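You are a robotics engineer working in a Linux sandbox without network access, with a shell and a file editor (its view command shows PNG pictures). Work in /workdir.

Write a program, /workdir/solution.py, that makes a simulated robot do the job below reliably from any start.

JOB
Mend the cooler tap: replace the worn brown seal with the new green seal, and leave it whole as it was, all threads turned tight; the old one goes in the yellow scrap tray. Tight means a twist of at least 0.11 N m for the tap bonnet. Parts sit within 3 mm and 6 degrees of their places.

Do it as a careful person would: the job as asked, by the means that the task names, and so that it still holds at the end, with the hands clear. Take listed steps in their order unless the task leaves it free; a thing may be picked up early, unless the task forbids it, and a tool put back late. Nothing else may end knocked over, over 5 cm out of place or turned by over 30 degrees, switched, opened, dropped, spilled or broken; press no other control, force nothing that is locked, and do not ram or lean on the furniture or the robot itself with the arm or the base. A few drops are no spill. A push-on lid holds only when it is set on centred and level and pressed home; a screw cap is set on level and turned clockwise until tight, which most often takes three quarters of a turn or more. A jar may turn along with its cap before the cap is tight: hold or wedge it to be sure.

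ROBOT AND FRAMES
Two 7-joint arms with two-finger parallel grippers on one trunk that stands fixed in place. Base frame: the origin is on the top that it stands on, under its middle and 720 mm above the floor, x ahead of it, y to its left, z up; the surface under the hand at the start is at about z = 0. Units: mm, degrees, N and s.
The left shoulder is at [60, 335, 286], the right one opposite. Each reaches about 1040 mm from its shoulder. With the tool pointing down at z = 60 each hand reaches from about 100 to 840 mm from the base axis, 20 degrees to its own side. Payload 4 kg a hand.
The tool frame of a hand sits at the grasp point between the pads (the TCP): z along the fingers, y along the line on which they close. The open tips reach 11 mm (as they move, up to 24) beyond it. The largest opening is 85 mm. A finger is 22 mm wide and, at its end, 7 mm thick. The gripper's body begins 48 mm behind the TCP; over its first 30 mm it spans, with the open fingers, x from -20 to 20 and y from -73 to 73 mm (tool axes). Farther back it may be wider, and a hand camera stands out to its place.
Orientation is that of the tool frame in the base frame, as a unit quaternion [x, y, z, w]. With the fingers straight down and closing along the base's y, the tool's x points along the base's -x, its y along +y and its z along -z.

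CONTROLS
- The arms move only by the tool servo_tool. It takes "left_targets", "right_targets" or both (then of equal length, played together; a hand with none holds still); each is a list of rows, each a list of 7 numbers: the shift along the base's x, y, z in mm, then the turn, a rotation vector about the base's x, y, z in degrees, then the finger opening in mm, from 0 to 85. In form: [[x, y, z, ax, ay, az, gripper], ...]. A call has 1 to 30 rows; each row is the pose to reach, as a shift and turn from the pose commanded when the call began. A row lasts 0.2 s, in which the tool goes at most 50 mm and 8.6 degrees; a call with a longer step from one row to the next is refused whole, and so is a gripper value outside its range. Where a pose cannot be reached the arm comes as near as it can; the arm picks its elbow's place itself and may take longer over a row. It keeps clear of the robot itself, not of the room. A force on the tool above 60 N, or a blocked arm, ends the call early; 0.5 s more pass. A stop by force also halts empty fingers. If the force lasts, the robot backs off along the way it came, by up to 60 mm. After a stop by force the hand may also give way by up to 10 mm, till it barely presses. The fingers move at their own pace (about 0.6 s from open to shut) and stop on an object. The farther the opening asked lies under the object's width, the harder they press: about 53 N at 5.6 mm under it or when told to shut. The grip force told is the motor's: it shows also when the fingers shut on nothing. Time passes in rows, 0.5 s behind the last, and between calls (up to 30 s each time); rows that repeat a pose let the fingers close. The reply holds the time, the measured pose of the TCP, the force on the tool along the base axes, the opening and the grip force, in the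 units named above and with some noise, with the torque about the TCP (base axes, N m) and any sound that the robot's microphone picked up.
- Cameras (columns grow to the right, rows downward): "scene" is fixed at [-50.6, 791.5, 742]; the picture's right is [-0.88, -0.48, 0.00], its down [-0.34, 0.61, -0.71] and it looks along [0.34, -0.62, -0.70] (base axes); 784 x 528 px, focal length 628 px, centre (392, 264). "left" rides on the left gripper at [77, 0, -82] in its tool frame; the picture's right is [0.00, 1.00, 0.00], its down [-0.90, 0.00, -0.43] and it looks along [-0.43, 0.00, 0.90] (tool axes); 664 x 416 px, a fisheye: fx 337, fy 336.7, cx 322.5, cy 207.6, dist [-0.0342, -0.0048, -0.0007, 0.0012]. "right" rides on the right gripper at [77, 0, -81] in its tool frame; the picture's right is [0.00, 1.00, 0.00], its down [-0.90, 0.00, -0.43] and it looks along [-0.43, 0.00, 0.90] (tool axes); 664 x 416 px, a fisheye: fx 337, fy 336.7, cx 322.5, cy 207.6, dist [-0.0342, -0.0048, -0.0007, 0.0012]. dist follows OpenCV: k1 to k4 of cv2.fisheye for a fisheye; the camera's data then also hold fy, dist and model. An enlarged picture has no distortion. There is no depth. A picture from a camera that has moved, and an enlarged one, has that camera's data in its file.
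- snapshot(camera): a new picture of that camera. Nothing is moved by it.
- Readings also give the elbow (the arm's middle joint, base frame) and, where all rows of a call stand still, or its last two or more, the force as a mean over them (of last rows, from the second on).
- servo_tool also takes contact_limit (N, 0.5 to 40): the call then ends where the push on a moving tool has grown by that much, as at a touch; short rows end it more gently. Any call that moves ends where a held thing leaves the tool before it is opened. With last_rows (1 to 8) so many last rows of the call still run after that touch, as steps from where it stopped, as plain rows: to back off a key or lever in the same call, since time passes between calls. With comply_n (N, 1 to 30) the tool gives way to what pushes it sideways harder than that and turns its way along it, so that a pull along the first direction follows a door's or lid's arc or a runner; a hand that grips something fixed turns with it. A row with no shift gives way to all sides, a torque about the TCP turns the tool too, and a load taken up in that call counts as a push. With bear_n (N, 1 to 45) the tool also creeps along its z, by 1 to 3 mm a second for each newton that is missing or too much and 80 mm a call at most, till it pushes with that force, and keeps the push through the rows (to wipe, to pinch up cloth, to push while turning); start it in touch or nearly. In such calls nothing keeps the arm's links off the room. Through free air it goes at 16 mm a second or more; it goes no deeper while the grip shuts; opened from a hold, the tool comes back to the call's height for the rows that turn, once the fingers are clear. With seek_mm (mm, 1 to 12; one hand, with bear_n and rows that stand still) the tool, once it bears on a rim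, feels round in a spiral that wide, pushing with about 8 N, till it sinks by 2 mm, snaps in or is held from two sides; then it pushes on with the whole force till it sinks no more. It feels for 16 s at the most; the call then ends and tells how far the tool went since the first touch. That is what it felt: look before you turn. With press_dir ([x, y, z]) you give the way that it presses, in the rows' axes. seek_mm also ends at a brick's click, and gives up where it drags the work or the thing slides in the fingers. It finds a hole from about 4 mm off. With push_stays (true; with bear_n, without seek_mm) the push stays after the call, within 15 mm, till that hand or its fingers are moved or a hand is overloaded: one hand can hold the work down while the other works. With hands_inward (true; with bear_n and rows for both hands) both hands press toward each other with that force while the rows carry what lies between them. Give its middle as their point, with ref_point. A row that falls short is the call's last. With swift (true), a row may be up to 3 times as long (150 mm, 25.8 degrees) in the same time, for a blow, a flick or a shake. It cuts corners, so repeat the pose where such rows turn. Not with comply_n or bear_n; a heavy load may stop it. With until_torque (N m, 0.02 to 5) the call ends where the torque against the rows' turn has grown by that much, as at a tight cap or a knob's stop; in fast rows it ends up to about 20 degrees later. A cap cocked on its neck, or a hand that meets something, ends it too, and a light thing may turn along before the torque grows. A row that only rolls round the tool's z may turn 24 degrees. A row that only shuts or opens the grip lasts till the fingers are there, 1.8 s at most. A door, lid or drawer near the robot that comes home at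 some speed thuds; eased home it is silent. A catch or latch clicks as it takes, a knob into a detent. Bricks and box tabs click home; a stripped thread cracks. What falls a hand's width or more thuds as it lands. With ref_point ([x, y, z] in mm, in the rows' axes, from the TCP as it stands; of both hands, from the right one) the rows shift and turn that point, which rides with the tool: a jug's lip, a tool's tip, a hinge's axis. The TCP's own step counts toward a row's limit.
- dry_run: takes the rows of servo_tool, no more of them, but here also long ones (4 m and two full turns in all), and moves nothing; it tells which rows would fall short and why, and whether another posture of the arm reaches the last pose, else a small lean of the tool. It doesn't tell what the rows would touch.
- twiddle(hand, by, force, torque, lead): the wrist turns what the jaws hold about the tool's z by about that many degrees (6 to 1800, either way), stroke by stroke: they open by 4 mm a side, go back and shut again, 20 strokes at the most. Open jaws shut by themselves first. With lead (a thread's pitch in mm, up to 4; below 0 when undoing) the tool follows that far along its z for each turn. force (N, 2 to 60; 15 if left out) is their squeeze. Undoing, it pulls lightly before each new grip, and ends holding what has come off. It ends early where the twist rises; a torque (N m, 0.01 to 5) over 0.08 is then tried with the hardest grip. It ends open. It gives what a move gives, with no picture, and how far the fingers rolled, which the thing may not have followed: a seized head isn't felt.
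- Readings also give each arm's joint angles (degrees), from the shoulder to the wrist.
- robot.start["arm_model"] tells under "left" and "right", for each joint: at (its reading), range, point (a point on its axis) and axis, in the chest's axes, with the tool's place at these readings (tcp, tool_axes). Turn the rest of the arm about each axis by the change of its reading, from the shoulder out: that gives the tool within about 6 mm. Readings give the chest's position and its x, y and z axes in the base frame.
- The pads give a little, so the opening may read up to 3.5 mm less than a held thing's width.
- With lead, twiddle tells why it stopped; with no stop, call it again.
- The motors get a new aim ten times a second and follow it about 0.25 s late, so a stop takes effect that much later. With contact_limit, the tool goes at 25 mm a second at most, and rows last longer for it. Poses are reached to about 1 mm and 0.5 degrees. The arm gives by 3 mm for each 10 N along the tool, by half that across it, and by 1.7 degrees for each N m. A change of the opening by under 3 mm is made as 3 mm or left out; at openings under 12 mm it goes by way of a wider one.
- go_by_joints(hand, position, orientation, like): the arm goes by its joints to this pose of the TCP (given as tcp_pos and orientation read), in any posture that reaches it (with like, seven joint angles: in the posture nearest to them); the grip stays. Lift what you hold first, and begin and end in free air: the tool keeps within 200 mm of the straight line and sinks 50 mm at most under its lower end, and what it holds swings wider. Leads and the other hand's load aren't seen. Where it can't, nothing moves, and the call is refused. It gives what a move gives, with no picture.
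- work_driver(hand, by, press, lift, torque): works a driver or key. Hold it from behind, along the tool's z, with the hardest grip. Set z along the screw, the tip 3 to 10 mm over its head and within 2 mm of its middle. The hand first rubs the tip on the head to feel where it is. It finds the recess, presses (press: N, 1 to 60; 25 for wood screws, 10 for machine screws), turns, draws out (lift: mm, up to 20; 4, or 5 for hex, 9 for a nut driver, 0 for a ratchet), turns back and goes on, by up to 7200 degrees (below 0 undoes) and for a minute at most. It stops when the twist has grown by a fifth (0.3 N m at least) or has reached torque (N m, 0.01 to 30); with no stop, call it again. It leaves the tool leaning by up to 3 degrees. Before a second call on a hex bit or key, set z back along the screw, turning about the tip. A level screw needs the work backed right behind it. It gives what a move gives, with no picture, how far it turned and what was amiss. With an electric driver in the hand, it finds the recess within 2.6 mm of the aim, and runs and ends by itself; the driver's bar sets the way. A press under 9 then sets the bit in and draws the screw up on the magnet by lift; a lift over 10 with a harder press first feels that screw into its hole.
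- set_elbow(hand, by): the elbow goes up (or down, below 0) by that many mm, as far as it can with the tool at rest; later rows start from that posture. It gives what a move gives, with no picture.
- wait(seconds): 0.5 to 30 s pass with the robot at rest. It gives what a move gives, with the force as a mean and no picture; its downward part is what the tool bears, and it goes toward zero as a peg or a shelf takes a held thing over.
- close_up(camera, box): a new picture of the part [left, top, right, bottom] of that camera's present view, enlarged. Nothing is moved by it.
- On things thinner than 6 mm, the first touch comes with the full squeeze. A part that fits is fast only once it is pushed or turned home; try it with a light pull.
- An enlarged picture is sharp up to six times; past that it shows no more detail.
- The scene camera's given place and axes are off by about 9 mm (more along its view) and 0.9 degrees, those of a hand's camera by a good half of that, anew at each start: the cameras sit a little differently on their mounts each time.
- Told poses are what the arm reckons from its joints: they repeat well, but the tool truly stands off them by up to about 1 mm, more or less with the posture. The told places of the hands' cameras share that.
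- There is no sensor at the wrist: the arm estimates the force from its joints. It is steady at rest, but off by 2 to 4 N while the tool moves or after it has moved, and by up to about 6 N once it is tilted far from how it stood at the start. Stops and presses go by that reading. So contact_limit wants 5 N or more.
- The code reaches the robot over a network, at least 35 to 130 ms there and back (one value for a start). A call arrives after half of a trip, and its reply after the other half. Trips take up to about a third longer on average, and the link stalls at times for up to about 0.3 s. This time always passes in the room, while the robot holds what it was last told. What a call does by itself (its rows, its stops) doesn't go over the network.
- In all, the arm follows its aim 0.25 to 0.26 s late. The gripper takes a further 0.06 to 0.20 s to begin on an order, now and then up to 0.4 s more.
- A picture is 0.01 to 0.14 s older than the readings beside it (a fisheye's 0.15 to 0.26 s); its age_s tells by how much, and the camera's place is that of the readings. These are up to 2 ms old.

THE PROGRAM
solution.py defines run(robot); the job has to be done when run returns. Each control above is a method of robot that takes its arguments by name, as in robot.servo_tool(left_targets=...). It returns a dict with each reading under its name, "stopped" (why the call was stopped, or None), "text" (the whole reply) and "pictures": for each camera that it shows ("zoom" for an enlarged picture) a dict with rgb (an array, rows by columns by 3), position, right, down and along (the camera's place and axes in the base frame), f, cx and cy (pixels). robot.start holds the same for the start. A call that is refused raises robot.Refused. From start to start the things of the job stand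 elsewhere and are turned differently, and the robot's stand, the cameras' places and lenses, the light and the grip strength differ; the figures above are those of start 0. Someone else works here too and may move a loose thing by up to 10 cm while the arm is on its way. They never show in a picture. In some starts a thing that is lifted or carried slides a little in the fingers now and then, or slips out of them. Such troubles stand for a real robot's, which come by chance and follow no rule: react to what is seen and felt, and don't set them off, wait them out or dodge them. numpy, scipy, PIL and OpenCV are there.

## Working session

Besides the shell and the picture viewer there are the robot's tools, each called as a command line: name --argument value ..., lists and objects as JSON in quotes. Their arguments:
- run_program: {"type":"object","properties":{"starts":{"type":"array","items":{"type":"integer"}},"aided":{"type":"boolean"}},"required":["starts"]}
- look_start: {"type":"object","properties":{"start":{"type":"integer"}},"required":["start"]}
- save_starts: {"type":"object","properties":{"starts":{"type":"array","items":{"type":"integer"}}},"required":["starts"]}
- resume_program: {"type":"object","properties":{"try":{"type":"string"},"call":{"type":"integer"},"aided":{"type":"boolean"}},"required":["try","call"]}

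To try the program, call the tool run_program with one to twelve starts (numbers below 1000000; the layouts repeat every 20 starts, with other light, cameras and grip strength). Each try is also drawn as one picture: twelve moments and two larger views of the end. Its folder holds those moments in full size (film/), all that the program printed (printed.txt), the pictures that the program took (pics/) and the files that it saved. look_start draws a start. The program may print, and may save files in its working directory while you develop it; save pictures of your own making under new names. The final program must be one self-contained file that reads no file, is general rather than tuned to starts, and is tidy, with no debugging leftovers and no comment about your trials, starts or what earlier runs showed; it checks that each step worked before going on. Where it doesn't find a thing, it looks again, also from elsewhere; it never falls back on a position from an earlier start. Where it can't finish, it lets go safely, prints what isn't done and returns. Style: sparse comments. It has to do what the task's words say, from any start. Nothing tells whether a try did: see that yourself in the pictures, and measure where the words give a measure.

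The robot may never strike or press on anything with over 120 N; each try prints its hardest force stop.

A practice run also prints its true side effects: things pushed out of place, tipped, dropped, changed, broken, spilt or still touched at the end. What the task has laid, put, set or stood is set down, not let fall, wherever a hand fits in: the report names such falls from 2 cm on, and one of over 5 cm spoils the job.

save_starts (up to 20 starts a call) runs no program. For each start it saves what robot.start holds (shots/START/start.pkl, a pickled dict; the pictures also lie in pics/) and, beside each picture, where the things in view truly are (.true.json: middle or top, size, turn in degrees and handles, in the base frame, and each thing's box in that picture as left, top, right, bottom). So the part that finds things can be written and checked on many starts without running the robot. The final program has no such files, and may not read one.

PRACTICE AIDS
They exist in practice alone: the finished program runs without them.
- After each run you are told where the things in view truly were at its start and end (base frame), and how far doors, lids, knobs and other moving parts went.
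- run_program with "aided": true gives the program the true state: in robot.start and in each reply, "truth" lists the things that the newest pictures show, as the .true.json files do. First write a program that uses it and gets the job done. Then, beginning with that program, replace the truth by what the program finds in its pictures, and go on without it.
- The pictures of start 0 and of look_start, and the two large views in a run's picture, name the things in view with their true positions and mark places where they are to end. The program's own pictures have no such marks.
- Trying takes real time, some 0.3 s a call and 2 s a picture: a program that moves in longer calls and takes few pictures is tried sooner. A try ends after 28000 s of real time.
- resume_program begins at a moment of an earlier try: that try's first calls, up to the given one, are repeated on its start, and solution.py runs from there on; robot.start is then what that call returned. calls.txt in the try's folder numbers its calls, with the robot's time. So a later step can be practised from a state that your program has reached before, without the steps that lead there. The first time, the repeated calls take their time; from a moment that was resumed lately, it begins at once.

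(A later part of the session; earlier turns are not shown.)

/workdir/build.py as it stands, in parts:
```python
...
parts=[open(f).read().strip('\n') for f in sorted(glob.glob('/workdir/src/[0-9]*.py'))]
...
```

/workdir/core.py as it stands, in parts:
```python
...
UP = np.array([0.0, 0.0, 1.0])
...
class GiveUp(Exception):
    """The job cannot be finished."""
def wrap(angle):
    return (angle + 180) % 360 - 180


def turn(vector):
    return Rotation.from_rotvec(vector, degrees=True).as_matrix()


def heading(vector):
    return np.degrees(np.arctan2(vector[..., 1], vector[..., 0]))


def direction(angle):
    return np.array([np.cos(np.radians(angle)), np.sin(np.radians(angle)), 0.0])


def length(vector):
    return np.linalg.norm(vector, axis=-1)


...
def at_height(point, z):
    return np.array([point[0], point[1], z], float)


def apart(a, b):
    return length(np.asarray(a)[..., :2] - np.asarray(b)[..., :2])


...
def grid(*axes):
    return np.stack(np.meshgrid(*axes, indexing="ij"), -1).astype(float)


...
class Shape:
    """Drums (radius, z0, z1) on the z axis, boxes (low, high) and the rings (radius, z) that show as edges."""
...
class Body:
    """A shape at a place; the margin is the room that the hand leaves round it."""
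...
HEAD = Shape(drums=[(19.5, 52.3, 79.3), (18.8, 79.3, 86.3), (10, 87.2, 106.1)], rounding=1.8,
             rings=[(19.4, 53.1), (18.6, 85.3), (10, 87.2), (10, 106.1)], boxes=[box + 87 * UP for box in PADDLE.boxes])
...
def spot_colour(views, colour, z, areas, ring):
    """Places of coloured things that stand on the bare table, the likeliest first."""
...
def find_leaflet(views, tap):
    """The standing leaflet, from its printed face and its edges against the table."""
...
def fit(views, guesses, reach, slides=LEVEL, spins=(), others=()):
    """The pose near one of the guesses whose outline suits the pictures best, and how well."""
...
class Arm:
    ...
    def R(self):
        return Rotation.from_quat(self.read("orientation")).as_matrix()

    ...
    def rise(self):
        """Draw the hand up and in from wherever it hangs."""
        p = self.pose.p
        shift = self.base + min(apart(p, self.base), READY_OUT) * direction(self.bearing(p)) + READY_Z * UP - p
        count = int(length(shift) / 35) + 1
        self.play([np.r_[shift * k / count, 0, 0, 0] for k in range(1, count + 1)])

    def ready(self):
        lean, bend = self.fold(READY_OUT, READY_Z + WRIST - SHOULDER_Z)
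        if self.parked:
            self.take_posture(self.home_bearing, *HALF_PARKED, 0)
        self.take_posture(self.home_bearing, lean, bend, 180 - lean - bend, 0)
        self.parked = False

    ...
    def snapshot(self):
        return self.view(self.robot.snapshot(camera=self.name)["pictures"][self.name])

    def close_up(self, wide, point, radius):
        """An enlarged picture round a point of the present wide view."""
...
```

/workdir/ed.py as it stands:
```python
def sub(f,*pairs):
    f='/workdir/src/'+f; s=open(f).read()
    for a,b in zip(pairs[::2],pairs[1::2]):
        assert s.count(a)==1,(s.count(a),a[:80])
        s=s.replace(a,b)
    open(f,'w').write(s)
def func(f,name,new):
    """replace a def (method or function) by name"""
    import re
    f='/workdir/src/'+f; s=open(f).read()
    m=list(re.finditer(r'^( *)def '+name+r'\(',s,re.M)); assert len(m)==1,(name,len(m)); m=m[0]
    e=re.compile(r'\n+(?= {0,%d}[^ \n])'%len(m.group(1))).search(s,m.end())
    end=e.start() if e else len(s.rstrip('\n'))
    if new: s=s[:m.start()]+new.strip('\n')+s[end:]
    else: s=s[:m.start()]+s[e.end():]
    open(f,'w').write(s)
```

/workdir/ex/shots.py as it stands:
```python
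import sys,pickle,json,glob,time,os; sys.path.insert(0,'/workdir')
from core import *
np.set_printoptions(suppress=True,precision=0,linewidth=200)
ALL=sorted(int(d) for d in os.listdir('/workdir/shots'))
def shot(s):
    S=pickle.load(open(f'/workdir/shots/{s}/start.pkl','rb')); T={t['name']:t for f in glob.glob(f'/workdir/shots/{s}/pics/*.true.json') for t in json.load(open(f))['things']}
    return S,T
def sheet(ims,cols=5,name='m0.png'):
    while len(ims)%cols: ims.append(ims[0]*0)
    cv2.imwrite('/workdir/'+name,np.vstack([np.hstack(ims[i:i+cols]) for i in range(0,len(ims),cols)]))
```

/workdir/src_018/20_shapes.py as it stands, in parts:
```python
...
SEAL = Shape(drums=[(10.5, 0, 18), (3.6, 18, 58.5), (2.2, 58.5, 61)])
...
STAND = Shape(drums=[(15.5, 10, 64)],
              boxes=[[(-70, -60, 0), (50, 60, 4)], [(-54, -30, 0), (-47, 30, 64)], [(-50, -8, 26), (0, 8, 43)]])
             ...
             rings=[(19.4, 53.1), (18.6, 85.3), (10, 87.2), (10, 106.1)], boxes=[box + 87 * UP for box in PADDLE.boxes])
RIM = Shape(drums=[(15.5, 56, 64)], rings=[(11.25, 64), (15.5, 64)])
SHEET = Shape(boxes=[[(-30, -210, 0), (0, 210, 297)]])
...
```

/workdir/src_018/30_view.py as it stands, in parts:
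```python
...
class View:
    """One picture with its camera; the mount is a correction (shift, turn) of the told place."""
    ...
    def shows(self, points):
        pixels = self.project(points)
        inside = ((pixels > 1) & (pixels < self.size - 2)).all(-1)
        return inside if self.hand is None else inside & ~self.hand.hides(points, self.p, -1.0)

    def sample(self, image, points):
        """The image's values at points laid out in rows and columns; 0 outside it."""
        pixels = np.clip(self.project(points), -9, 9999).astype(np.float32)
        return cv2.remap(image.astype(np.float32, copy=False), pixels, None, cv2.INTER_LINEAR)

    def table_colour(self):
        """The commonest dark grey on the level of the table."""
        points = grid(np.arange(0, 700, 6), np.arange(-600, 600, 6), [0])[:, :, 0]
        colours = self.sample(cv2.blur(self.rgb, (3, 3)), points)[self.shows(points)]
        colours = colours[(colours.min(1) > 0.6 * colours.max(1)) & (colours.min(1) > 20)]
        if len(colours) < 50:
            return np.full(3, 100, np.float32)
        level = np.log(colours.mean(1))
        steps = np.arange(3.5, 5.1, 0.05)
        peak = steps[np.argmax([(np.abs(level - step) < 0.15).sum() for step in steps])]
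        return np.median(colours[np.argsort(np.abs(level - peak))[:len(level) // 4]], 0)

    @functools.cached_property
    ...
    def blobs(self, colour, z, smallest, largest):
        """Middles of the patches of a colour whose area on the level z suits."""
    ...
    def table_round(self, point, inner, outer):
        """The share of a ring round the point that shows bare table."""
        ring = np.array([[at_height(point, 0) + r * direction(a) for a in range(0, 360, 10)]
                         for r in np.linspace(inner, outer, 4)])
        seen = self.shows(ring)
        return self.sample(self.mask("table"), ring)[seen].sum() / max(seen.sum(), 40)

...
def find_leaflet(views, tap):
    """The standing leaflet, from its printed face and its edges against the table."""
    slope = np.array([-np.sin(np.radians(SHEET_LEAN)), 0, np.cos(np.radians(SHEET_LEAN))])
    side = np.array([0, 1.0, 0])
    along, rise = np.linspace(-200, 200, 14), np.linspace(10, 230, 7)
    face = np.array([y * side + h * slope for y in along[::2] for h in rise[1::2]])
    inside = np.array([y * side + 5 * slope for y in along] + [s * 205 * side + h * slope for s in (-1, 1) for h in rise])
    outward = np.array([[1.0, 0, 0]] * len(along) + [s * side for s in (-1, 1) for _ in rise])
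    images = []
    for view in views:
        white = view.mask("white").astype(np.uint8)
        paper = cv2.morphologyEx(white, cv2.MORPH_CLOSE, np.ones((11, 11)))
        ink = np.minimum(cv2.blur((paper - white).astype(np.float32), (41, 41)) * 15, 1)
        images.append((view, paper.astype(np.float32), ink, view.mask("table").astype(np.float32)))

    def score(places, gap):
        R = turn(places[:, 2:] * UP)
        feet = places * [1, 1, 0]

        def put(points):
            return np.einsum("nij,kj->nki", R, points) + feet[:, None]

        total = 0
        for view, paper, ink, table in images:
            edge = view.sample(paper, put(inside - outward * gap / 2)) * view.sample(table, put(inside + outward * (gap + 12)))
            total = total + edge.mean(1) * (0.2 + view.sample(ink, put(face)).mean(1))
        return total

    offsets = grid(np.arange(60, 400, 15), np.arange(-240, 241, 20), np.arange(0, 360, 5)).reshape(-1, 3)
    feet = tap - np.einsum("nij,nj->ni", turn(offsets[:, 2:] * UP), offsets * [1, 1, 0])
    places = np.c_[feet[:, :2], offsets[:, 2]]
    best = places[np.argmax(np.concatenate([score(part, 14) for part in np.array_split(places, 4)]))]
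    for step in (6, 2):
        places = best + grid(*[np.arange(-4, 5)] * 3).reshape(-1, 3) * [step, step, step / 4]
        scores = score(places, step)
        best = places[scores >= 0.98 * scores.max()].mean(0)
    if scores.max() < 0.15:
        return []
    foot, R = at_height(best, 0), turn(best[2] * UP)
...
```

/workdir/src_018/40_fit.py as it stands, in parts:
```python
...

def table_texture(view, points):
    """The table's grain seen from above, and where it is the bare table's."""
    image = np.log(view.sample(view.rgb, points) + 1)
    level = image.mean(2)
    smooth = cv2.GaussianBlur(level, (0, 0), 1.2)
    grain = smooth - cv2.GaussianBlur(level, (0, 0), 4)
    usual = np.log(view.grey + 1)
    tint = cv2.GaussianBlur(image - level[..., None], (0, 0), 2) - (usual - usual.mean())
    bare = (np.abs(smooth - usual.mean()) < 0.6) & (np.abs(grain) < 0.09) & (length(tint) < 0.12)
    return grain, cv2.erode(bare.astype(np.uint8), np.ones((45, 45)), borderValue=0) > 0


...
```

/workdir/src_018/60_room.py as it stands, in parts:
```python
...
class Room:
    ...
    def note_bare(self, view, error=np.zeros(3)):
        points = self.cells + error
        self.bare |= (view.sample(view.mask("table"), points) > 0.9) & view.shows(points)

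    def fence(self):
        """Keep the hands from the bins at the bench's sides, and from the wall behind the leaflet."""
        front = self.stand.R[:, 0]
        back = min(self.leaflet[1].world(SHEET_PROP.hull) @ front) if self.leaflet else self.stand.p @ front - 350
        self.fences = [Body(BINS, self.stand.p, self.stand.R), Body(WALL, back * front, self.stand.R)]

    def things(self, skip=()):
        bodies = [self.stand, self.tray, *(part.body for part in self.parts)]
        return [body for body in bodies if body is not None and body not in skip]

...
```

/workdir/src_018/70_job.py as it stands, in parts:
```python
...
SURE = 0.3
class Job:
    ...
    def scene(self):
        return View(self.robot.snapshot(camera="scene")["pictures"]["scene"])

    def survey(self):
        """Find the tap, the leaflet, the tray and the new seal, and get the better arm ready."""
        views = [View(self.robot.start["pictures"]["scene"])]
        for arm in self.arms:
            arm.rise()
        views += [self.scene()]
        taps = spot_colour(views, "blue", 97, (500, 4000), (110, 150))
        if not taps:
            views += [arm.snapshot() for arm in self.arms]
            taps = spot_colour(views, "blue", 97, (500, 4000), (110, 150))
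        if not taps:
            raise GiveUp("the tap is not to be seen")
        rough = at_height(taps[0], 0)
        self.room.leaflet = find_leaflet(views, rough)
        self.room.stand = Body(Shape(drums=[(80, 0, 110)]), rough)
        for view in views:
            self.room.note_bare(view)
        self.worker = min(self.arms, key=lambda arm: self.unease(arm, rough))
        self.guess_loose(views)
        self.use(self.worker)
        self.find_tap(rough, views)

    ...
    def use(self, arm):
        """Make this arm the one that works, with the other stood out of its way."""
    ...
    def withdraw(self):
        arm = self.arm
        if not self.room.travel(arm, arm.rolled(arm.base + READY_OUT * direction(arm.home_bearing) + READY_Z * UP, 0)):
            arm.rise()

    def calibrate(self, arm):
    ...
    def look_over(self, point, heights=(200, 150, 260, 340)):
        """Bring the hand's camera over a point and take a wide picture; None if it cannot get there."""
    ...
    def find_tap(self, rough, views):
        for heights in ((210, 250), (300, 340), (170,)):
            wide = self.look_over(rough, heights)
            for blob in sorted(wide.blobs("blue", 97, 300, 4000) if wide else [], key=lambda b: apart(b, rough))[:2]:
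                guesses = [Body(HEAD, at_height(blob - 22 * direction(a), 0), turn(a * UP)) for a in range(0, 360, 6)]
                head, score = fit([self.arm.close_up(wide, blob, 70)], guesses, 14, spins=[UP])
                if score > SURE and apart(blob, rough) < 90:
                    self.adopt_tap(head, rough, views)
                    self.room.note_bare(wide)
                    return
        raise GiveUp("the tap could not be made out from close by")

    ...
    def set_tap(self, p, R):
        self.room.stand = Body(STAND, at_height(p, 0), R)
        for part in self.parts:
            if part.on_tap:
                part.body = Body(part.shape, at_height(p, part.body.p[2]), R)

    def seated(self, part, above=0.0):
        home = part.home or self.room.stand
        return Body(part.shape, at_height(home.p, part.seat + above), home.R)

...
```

View /workdir/m0.png

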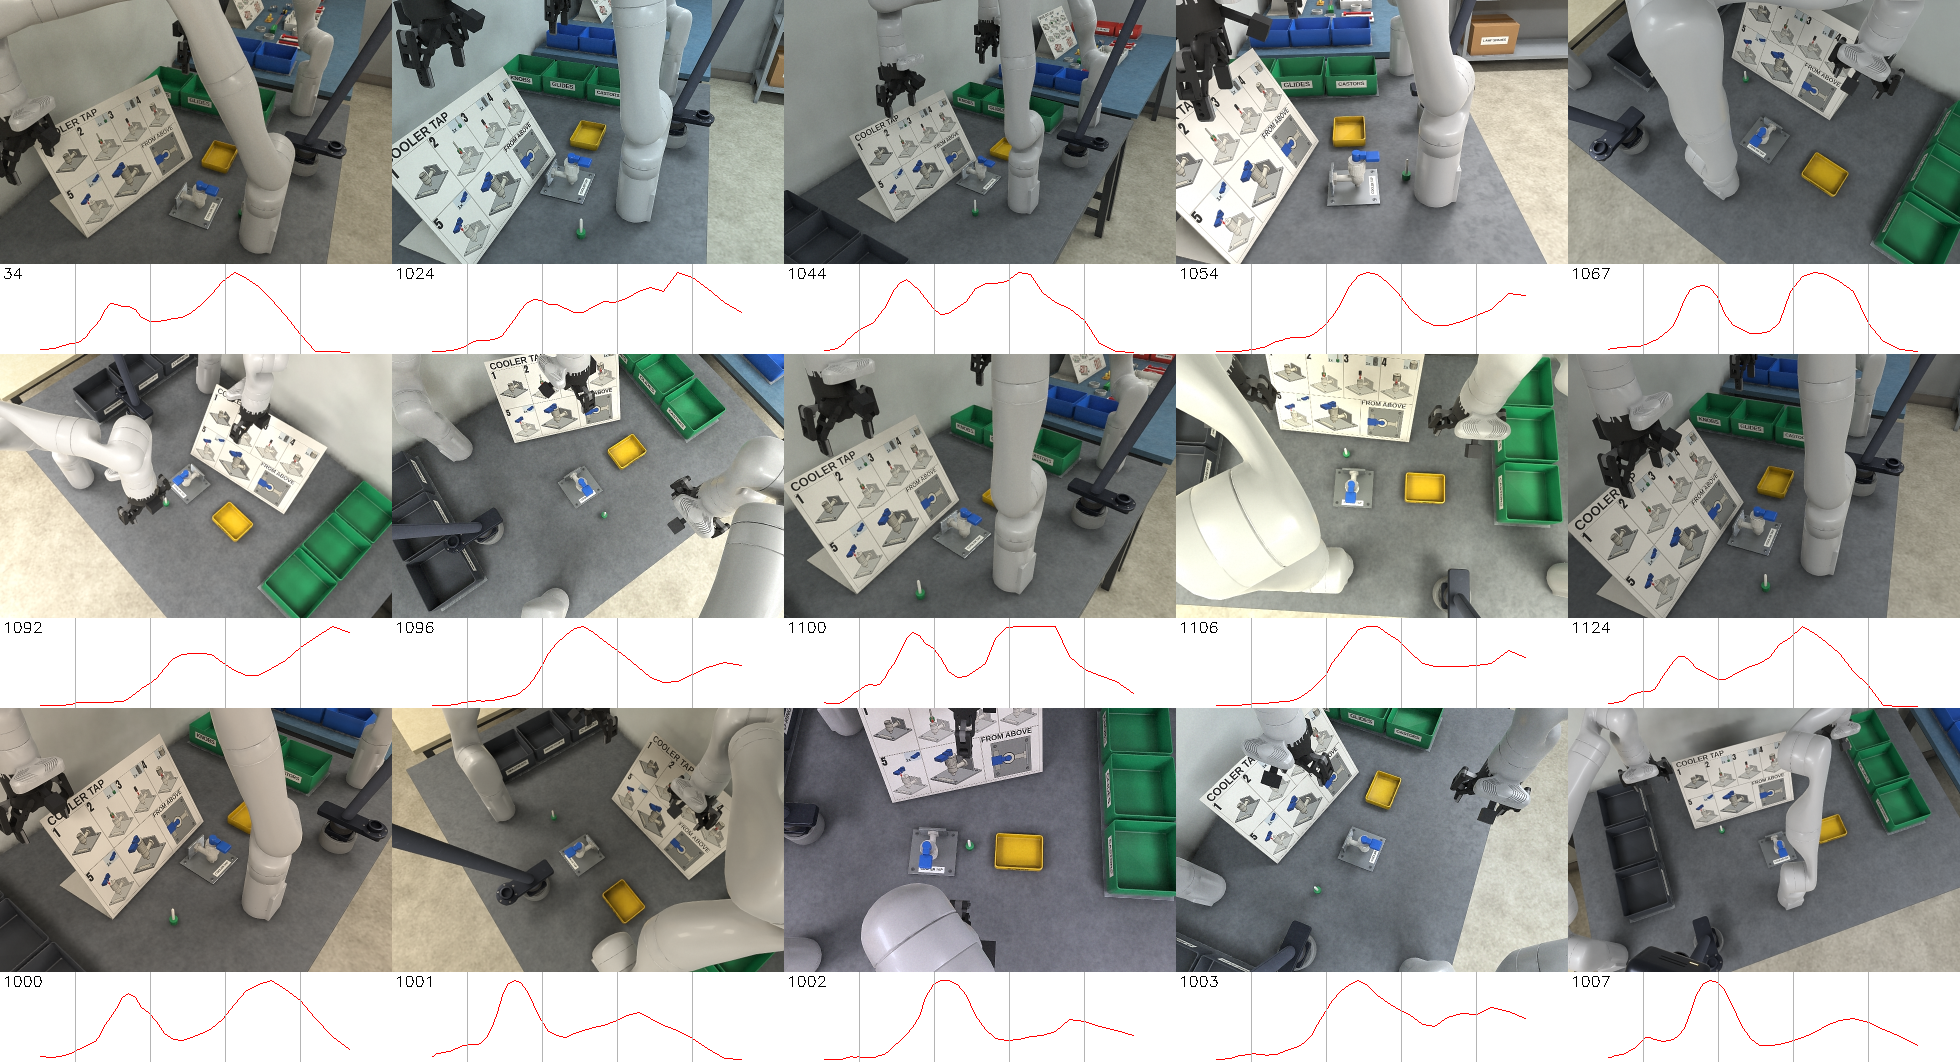

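```bash
cd /workdir && cat > /tmp/e1.py <<'EOF'
from ed import *
sub('30_view.py',
'''        """The commonest dark grey on the level of the table."""''',
'''        """The common grey on the level of the table that is darker than the wall and the arms."""''',
'''        steps = np.arange(3.5, 5.1, 0.05)
        peak = steps[np.argmax([(np.abs(level - step) < 0.15).sum() for step in steps])]
        return np.median(colours[np.argsort(np.abs(level - peak))[:len(level) // 4]], 0)
''',
'''        steps = np.arange(3.9, 5.2, 0.05)
        peak = steps[np.argmax([(np.abs(level - step) < 0.15).sum() * np.exp(-1.4 * step) for step in steps])]
        return np.median(colours[np.argsort(np.abs(level - peak - 0.03))[:len(level) // 5]], 0)
''')
EOF
PYTHONPATH=. python3 /tmp/e1.py && python3 build.py && cd ex && cat > s1.py <<'EOF'
from shots import *
np.set_printoptions(precision=2)
TAP=Shape(drums=HEAD.drums,boxes=HEAD.boxes+[[(-70,-60,0),(50,60,4)]],rings=HEAD.rings,rounding=1.8)
rows=[]
for s in ALL:
    S,T=shot(s); v=View(S['pictures']['scene']); P=T['blue tap paddle']['centre']
    ring=np.array([[at_height(P,0)+r*direction(a) for a in range(0,360,5)] for r in (110,130,150)])
    c=v.sample(v.rgb,ring)[v.shows(ring)].mean(1); c=np.median(c[(c<np.quantile(c,.2)*1.35)&(c>45)])
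    good=[(0,0,0)];bad=[(0,0,0)]; t0=time.time()
    for b in v.blobs('blue',97,500,4000):
        if length(b)>1200: continue
        sh=v.table_round(b,110,150)
        body,sc=fit([v],[Body(TAP,at_height(b-22*direction(a),0),turn(a*UP)) for a in range(0,360,10)],12,spins=[UP])
        (good if apart(b,P)<45 else bad).append((sh,sc,apart(b,P)))
    g=max(good,key=lambda x:x[1]); bad=np.array(bad)
    rows.append((s,v.grey.mean()/c,*g,*bad.max(0)[:2],(bad[:,0]*bad[:,1]).max(),time.time()-t0))
rows=np.array(rows); pickle.dump(rows,open('/tmp/rows.pkl','wb'))
print('s ratio share score err badshare badscore badprod t'); print(np.quantile(rows,[0,.03,.1,.5,.9,.97,1],axis=0))
print(rows[(rows[:,2]<rows[:,5]+.15)|(rows[:,3]<rows[:,6]+.08)|(abs(np.log(rows[:,1]))>.25)])
EOF
time OMP_NUM_THREADS=1 python3 s1.py
```

```text
s ratio share score err badshare badscore badprod t
[[   0.      0.86    0.4     0.22    2.32    0.      0.      0.      0.68]
 [   4.74    0.95    0.46    0.35    3.27    0.2     0.13    0.03    1.35]
 [  15.8     0.97    0.56    0.43    4.72    0.32    0.14    0.04    1.96]
 [1058.      1.01    0.83    0.48   13.46    0.42    0.17    0.07    2.85]
 [1122.2     1.07    0.93    0.54   26.51    0.55    0.22    0.1     3.18]
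 [1133.26    1.1     0.94    0.55   32.15    0.58    0.26    0.12    3.43]
 [1138.      1.14    0.97    0.59   37.66    0.74    0.31    0.17    3.97]]
[[   6.      1.      0.57    0.49   20.64    0.46    0.16    0.05    2.93]
 [   7.      1.      0.61    0.43    2.32    0.49    0.18    0.09    2.9 ]
 [  18.      1.03    0.61    0.47    6.61    0.47    0.21    0.1     2.73]
 [1000.      0.97    0.51    0.45   24.8     0.36    0.14    0.04    2.89]
 [1002.      0.99    0.69    0.47    8.46    0.55    0.18    0.08    2.88]
 [1006.      1.03    0.52    0.43    7.09    0.44    0.15    0.05    3.09]
 [1040.      0.99    0.45    0.22    3.31    0.24    0.16    0.04    1.28]
 [1044.      0.99    0.45    0.43   25.5     0.34    0.15    0.05    3.59]
 [1047.      1.03    0.57    0.48   20.17    0.45    0.18    0.08    2.85]
 [1067.      1.      0.63    0.49    5.69    0.5     0.25    0.12    3.02]
 [1084.      1.      0.47    0.47    4.86    0.36    0.16    0.05    3.32]
 [1087.      0.99    0.51    0.45   13.82    0.39    0.15    0.06    3.04]
 [1100.      1.01    0.46    0.46   15.17    0.35    0.15    0.05    2.04]
 [1108.      1.      0.5     0.31   37.11    0.21    0.23    0.05    2.05]
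 [1122.      1.04    0.79    0.46   20.38    0.74    0.16    0.11    2.79]]
real	7m9.232s
user	7m10.079s
sys	0m6.900s
```

```bash
cd /workdir/ex && cat > s3.py <<'EOF'
from shots import *
k=int(sys.argv[1])
for s in ALL[k::2]:
    S,T=shot(s); v=View(S['pictures']['scene']); P=T['blue tap paddle']['centre']; t0=time.time()
    pad=min(v.blobs('blue',97,500,4000),key=lambda b:apart(b,P)); err=at_height(pad-P,0)
    def e(L,k): return (round(float(apart(L[0]-err,T[k]['centre']))) if L else None) if k in T else '?'
    seal=e(spot_colour([v],'green',10,(120,1200),(30,50)),'new green seal'); tray=e(spot_colour([v],'yellow',15,(2500,20000),(95,120)),'yellow scrap tray')
    lf=find_leaflet([v],at_height(pad,0)); L=T['cooler tap leaflet']; d=None
    if lf: d=((lf[0].p+lf[1].p)/2-err-L['centre'])@turn((L['yaw'])*UP); d=np.array([*d[:2],wrap(heading(lf[0].R[:,0])-L['yaw']+90)])
    print(s,'seal',seal,'tray',tray,'leaf',d,flush=True)
EOF
(OMP_NUM_THREADS=1 python3 s3.py 0 > /tmp/a0 & OMP_NUM_THREADS=1 python3 s3.py 1 > /tmp/a1; wait); cat /tmp/a0 /tmp/a1 | sort -n | column -c 200
```

```text
bash: column: command not found
```

```bash
cat /tmp/a0 /tmp/a1 | sort -n | sed 's/  */ /g; s/seal //; s/tray //; s/leaf //; s/\.//g' | paste - - - - - 
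```

```text
0 7 10 [ 1 -93 0]	1 2 4 [ -1 -89 0]	2 4 7 [ -1 -92 0]	3 4 5 [ -2 -97 0]	4 4 9 [ -5 -98 0]
5 2 0 [ -1 -93 0]	6 2 4 [ 3 -98 -1]	7 7 5 [ 4 -96 -1]	8 5 7 [ 2 -91 1]	9 7 4 [ 2 -93 -0]
10 3 ? [ 2 -88 -0]	11 4 4 [ 1 -95 -0]	12 3 2 [ 1 -93 -1]	13 2 7 [ -2 -88 -1]	14 4 4 [ -1 -96 -0]
15 3 6 [ -2 -99 0]	16 4 4 [ -4 -95 -0]	17 5 3 [ 2 -92 0]	18 5 7 [ 4 -91 0]	19 4 7 [ -1 -96 0]
34 None 9 [ -3 -99 0]	1000 3 27 [ 1 -94 -0]	1001 2 4 [ 1 -93 0]	1002 6 10 [ 8 -91 -0]	1003 6 5 [ 3 -91 -1]
1004 2 9 [ -4 -98 0]	1005 2 8 [ -3 -87 1]	1006 2 8 [ -1 -96 0]	1007 4 12 [ 2 -86 -0]	1008 None None [ 0 -87 0]
1009 2 8 [ -6 -89 -0]	1010 1 ? [ -1 -92 1]	1011 7 11 [ 1 -92 0]	1012 3 6 [ -3 -94 -0]	1013 4 2 [ -1 -86 -2]
1014 2 6 [ -2 -96 1]	1015 3 5 [ 2 -91 -0]	1016 5 8 [ -2 -88 -0]	1017 2 7 [ -4 -94 0]	1018 4 2 [ 3 -94 -0]
1019 None 7 [ -3 -94 -0]	1020 2 5 [-13 -93 -1]	1021 2 6 [ 0 -91 0]	1022 1 4 [ -1 -97 -1]	1023 4 2 [ 2 -96 -0]
1024 2 7 [ -2 -95 1]	1025 2 5 [ 1 -94 1]	1026 5 8 [ -2 -88 1]	1027 4 8 [ -5 -93 0]	1028 1 5 [ -7 -96 1]
1029 4 6 [ -5 -89 -0]	1030 5 ? [ -0 -93 -2]	1031 4 6 [ 1 -90 0]	1032 2 3 [ 1 -93 -1]	1033 2 7 [ 1 -90 -1]
1034 12 12 [ -18 -449 -179]	1035 4 4 [ -5 -89 -0]	1036 6 2 [ 2 -97 -1]	1037 2 7 [ -4 -85 0]	1038 5 3 [ -1 -93 -0]
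1039 4 5 [ 1 -94 0]	1040 3 13 [ -9 -89 -1]	1041 4 11 [ -7 -89 0]	1042 3 3 [ 2 -94 -1]	1043 2 11 [ 2 -90 -1]
1044 2 19 [ -5 -101 1]	1045 3 4 [ 1 -87 0]	1046 3 5 [ -1 -92 0]	1047 8 None [ -0 -87 -0]	1048 5 8 [-13 -91 0]
1049 4 4 [ -1 -91 0]	1050 3 ? [ 1 -93 -1]	1051 8 4 [ 12 -90 -1]	1052 8 7 [ 2 -91 -0]	1053 4 6 [ -3 -87 -2]
1054 4 6 [ 8 -95 0]	1055 5 7 [ 0 -96 1]	1056 6 8 [ -7 -88 0]	1057 3 10 [ -2 -86 1]	1058 5 4 [ 1 -95 -0]
1059 763 1 [ 1 -96 -2]	1060 5 3 [ 3 -94 1]	1061 5 5 [ -1 -89 0]	1062 1 1 [ 1 -93 -2]	1063 5 1 [ 4 -87 -1]
1064 6 5 [ -5 -101 -6]	1065 4 2 [ 1 -94 -1]	1066 3 2 [ 9 -95 0]	1067 6 3 [ -0 -91 -1]	1068 2 3 [ -4 -95 0]
1069 2 9 [ 0 -85 0]	1070 3 ? [ -2 -90 2]	1071 4 6 [ -2 -91 0]	1072 2 7 [ -3 -93 0]	1073 1 6 [ -3 -96 -1]
1074 2 0 [ -1 -97 0]	1075 2 3 [ 4 -93 -1]	1076 4 10 [ -5 -89 0]	1077 4 5 [ -2 -92 -0]	1078 3 4 [ 0 -94 0]
1079 1 6 [ -1 -94 0]	1080 4 7 [ -0 -83 -1]	1081 4 5 [ 3 -91 0]	1082 1 4 [ 2 -98 -1]	1083 8 1 [ -15 -102 -0]
1084 3 None [ -3 -96 1]	1085 3 1 [ -0 -95 -1]	1086 467 7 [ 10 -88 -1]	1087 4 32 [ -8 -93 -0]	1088 7 6 [ -1 -95 1]
1089 2 3 [ -6 -91 -0]	1090 5 ? [ 10 -85 1]	1091 6 10 [ 9 -86 -0]	1092 3 3 [ 1 -92 -1]	1093 1 3 [ 1 -95 -1]
1094 1 5 [ 6 -93 1]	1095 3 4 [ 0 -90 -1]	1096 4 5 [ 2 -83 -0]	1097 1 5 [ -3 -90 0]	1098 4 5 [ 4 -91 1]
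1099 3 7 [ -2 -92 -0]	1100 4 None [ -3 -96 1]	1101 5 7 [ -3 -88 1]	1102 5 6 [ 4 -91 0]	1103 4 5 [ -3 -93 -0]
1104 1 6 [ -2 -89 1]	1105 5 5 [ 1 -92 -1]	1106 4 6 [ 2 -92 0]	1107 2 1 [ -0 -95 -0]	1108 9 8 [ 1 -90 -0]
1109 3 7 [ -5 -93 -0]	1110 4 6 [ 0 -93 -1]	1111 4 9 [ 3 -90 -0]	1112 4 9 [ -1 -90 1]	1113 4 15 [ 1 -87 -1]
1114 2 6 [ 1 -94 1]	1115 3 2 [ 2 -93 -1]	1116 5 9 [ -8 -88 0]	1118 4 6 [ -0 -92 0]	1119 2 6 [ -3 -94 0]
1120 3 4 [ -12 -443 166]	1121 5 5 [ 0 -88 1]	1122 5 9 [ -6 -97 -1]	1123 4 19 [ 1 -94 -1]	1124 2 2 [ -5 -98 0]
1125 4 5 [ 3 -95 0]	1126 3 2 [ 5 -91 -0]	1127 7 5 [ 2 -91 -1]	1128 2 5 [ 5 -92 0]	1129 3 7 [ -6 -91 0]
1130 7 ? [ 3 -89 1]	1131 3 4 [ 1 -93 -0]	1132 3 6 [ 1 -93 0]	1133 2 6 [ -4 -87 0]	1134 4 10 [ 7 -88 2]
1135 2 3 [ 1 -94 -0]	1136 3 7 [ -1 -92 -0]	1137 1 4 [ 5 -87 0]	1138 5 5 [ 7 -100 -1]	
```

```bash
cd /workdir && cat > /tmp/e1.py <<'EOF'
from ed import *
sub('20_shapes.py',
'''RIM = Shape(''',
'''TAP = Shape(drums=HEAD.drums, rings=HEAD.rings, rounding=1.8, boxes=HEAD.boxes + STAND.boxes[:1])
RIM = Shape(''')
sub('30_view.py',
'''    """The standing leaflet, from its printed face and its edges against the table."""''',
'''    """The leaflet that stands behind the tap, from its printed face and its edges against the table."""''',
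'''    offsets = grid(np.arange(60, 400, 15), np.arange(-240, 241, 20), np.arange(0, 360, 5)).reshape(-1, 3)
    feet = tap - np.einsum("nij,nj->ni", turn(offsets[:, 2:] * UP), offsets * [1, 1, 0])
''',
'''    facings = heading(tap.R[:, 0]) + np.arange(-56, 57, 4)
    offsets = grid(np.arange(60, 400, 12), np.arange(-300, 301, 20), facings).reshape(-1, 3)
    feet = tap.p - np.einsum("nij,nj->ni", turn(offsets[:, 2:] * UP), offsets * [1, 1, 0])
''')
sub('40_fit.py',
'''def table_texture(''',
'''def fit_tap(view, shape, blob, spacing):
    """The tap whose paddle shows at the blob, and how well it fits."""
    guesses = [Body(shape, at_height(blob - 22 * direction(a), 0), turn(a * UP)) for a in range(0, 360, spacing)]
    return fit([view], guesses, 14, spins=[UP])


def spot_taps(views):
    """What looks like the tap on bare table, the likeliest first."""
    found, taps = [], []
    for view in views:
        for blob in view.blobs("blue", 97, 400, 4000):
            share = view.table_round(blob, 110, 150)
            if share > 0.2 and length(blob) < 1100:
                tap, score = fit_tap(view, TAP, blob, 10)
                found.append((share * score ** 2, tap))
    for rating, tap in sorted(found, key=lambda item: -item[0]):
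        if rating > 0.015 and all(apart(tap.p, other.p) > 45 for other in taps):
            taps.append(tap)
    return taps


def table_texture(''')
func('70_job.py','survey','''
    def survey(self):
        """Find the tap, the leaflet, the tray and the new seal, and get the better arm ready."""
        views = [View(self.robot.start["pictures"]["scene"])]
        for arm in self.arms:
            if not arm.parked:
                arm.rise()
        views.append(self.scene())
        for tap in spot_taps(views)[:2] or spot_taps([arm.snapshot() for arm in self.arms])[:2]:
            self.room.leaflet = find_leaflet(views, tap)
            self.lay_out(tap, views)
            self.worker = min(self.arms, key=self.unease)
            self.use(self.worker)
            if self.find_tap(views):
                return
        raise GiveUp("the tap is not to be found")
''')
func('70_job.py','unease','''
    def unease(self, arm):
        """How ill an arm suits the tap: too near, too far, or standing back by the leaflet."""
        tap = self.room.stand
        distance = apart(arm.base, tap.p)
        return max(distance - 480, 2.2 * (400 - distance)) + max((tap.p - arm.base) @ tap.R[:, 0], 0) / 3
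''')
func('70_job.py','guess_loose','''
    def lay_out(self, tap, views):
        """Set the tap, whole, into the room, and round it what the scene camera shows."""
        self.set_tap(tap.p, tap.R)
        for part in self.parts[:4]:
            part.on_tap, part.body = True, self.seated(part)
        self.room.fence()
        self.room.bare[:] = False
        self.room.tray = self.new_seal.body = None
        self.take_in(views, self.scene_error)

    def take_in(self, views, error=np.zeros(3)):
        """Note the bare table in the pictures, and roughly where the tray and the new seal stand."""
        def places(*looks):
            return [at_height(p - error, 0) for p in spot_colour(views, *looks) if self.room.on_bench(p - error)]

        for view in views:
            self.room.note_bare(view, error)
        if self.room.tray is None:
            for point in places("yellow", 15, (2500, 20000), (95, 120))[:1]:
                self.room.tray = Body(Shape(drums=[(70, 0, 25)]), point)
        if self.new_seal.body is None and self.new_seal.last_seen is None:
            for point in places("green", 10, (120, 1200), (30, 50))[:1]:
                self.new_seal.body = Body(SEAL, point, margin=10)
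''')
func('70_job.py','find_tap','''
    def find_tap(self, views):
        """Measure the tap from close by, and correct all that the scene camera showed by its error there."""
        rough = self.room.stand.p
        for heights in ((210, 250), (300, 340), (170,)):
            wide = self.look_over(rough, heights)
            blobs = [blob for blob in wide.blobs("blue", 97, 300, 4000) if apart(blob, rough) < 90] if wide else []
            for blob in sorted(blobs, key=lambda blob: apart(blob, rough))[:2]:
                head, score = fit_tap(self.arm.close_up(wide, blob, 70), HEAD, blob, 6)
                if score > SURE:
                    self.scene_error = rough - head.p
                    self.room.leaflet = find_leaflet(views, Body(TAP, rough, head.R))
                    for body in self.room.leaflet:
                        body.p -= self.scene_error
                    self.lay_out(head, views)
                    self.take_in([wide])
                    return True
        return False
''')
func('70_job.py','adopt_tap','')
sub('70_job.py',
'''                for view in views:
                    self.room.note_bare(view)
                return
''',
'''                return self.take_in(views)
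''',
'''        arm = self.arm
        if self.held is not None and (isinstance''',
'''        arm = self.arm
        if arm is None:
            return
        if self.held is not None and (isinstance''')
sub('60_room.py',
'''    def things(self, skip=()):''',
'''    def on_bench(self, point):
        return apart(point, self.stand.p) < 560 and all(body.distance(at_height(point, 9)) > 0 for body in self.fences)

    def things(self, skip=()):''')
EOF
PYTHONPATH=. python3 /tmp/e1.py && python3 build.py && cat ex/sim.py
```

```text
"""offline kinematic harness: planning only"""
import sys,pickle,json,glob,time,copy,io,contextlib; sys.path.insert(0,'/workdir')
import core
from core import *
np.set_printoptions(suppress=True,precision=1,linewidth=200)
class Refused(Exception): pass
class Fake:
    Refused=Refused
    def __init__(s,n):
        s.start=pickle.load(open(f'/workdir/shots/{n}/start.pkl','rb')); s.r={k:v for k,v in s.start.items() if k not in('pictures','arm_model')}; s.r['stopped']=None; s.r['text']=''
        s.T={}
        for f in glob.glob(f'/workdir/shots/{n}/pics/*.true.json'):
            d=json.load(open(f)); d=d if isinstance(d,list) else d.get('things',d)
            for t in d:
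                if 'centre' in t: s.T[t['name']]=t
        for h in('left','right'): s.r[h+'_joint angles']=[0]*7
        s.rows=0
    def servo_tool(s,**a):
        h='left' if 'left_targets' in a else 'right'; rows=np.array(a[h+'_targets']); r=rows[-1]; s.rows+=len(rows)+3
        assert len(rows)<=30
        s.r=dict(s.r); s.r[h+'_tcp_pos']=list(np.array(s.r[h+'_tcp_pos'])+r[:3])
        s.r[h+'_orientation']=(Rotation.from_rotvec(r[3:6],degrees=True)*Rotation.from_quat(s.r[h+'_orientation'])).as_quat()
        s.r[h+'_grip_width']=r[6] if r[6] else s.width
        return s.r
    def go_by_joints(s,hand,position,orientation,like):
        s.r=dict(s.r); s.r[hand+'_tcp_pos']=position; s.r[hand+'_orientation']=orientation; return s.r
    def dry_run(s,**a): return {}
    def wait(s,**a): return s.r
Arm.snapshot=lambda s:'view'
class Sim(Job):
    def __init__(s,n):
        super().__init__(Fake(n)); s.n=n; s.moves=[]; s.true={}
    def scene(s): return View(s.robot.start['pictures']['scene'])
    def calibrate(s,arm):
        arm.mount=np.zeros(6)
        for _,spot in s.room.spots(arm)[:1]: s.see(spot,200)
    def see(s,point,r):
        room=s.room; tap=np.array(s.robot.T['tap bonnet']['centre'])*[1,1,0]; R=turn((s.robot.T['blue tap paddle']['yaw']-90)*UP); L=(room.cells-tap)@R
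        ok=(apart(room.cells,point)<r)&(np.abs(L[...,1])<430)&(L[...,0]<350)&(L[...,0]>-450)
        for b in room.things()+[Body(COLUMN,a.base) for a in s.arms]+[Body(MAST,at_height(s.arms[0].chest,0))]: ok&=b.distance(room.cells+3*UP)>8
        for b in room.leaflet: ok&=(b.distance(room.cells+3*UP)>0)&~b.hides(room.cells,at_height(point,300))
        room.bare|=ok
    def find_tap(s,rough,views):
        T=s.robot.T; p=np.array(T['tap bonnet']['centre'])*[1,1,0]; R=turn((T['blue tap paddle']['yaw']-90)*UP)
        assert s.look_over(rough,(210,250))
        s.adopt_tap(Body(HEAD,p,R),rough,views)
        t=T['new green seal']; s.new_seal.body=Body(SEAL,at_height(t['centre'],0))
        t=T.get('yellow scrap tray') or dict(centre=[183,-132],yaw=67); s.true_tray=Body(TRAY,at_height(t['centre'],0),turn(t['yaw']*UP))
        s.see(p,250)
    def find_tray(s):
        if not s.look_over(s.true_tray.p,(190,250)): raise GiveUp('tray unseen')
        s.room.tray=s.true_tray
    def recognise(s,part,wide,point,reach): return s.true.get(part) or part.body
    def search(s,part):
        part.body=s.true[part]; s.look_over(part.body.p,(220,280)); s.see(part.body.p,200)
    def is_bare(s,spot): return True
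    def lower(s,pose,beyond): s.arm.go(pose); return 0
    def close_on(s,grip):
        pose,part=grip.pose,grip.part
        s.arm.go(pose); s.robot.width=grip.width; s.arm.grip(0); s.true.pop(part,None); s.moves.append(('pick',part.name,s.arm.name,pose.p.round(),round(s.arm.roll(pose)),round(pose.tilt)))
    def let_go(s,body,on_tap=False):
        part=s.held.part
        if not on_tap: body=max((part.resting(R,body.world(part.middle),s.room.floor(body.p)) for R in part.attitudes()),key=lambda b:np.trace(b.R.T@body.R) if part.shape is PADDLE else b.R[:,2]@body.R[:,2])
        s.moves.append(('put',body.p.round(),round(body.R[2,2],1),round(s.arm.pose.tilt))); super().let_go(body,on_tap); s.true[part]=body
    def measure_axis(s,*a,**k): return True
    def on_axis(s,part): return s.seated(part)
    def unscrew(s):
        s.strokes(); s.arm.opening=60; pose=s.over_tap(s.bonnet); g=Grip(s.bonnet,s.bonnet.body,pose,38.5); s.close_on(g); s.hold(g,pose); s.arm.go(pose.at(150))
    def screw_on(s): s.install(s.bonnet)
    def press_paddle(s): s.install(s.paddle)
    def attempt(s,step): return step()
def nominal(n):
    j=Sim(n); t=time.time(); out=io.StringIO()
    with contextlib.redirect_stdout(out):
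        try: j.run()
        except Trouble as e: print('Stopped TROUBLE',e)
    return n,j.worker.name,[l for l in out.getvalue().split('\n') if l.startswith('Stopped')],j.moves,round(time.time()-t)
if __name__=='__main__':
    from multiprocessing import Pool
    for n,w,stop,moves,t in Pool(2).imap(nominal,[int(a) for a in sys.argv[1:]] or range(20)):
        print(n,w,stop or 'ok',f'{t}s',len(moves),[(m[1][:2].astype(int).tolist(),m[3]) for m in moves if m[0]=='put' and m[1][2]<30][:9],[m[2][0]+str(m[-1]) for m in moves if m[0]=='pick' and (m[-1] or m[2]!=w)][:6])
```

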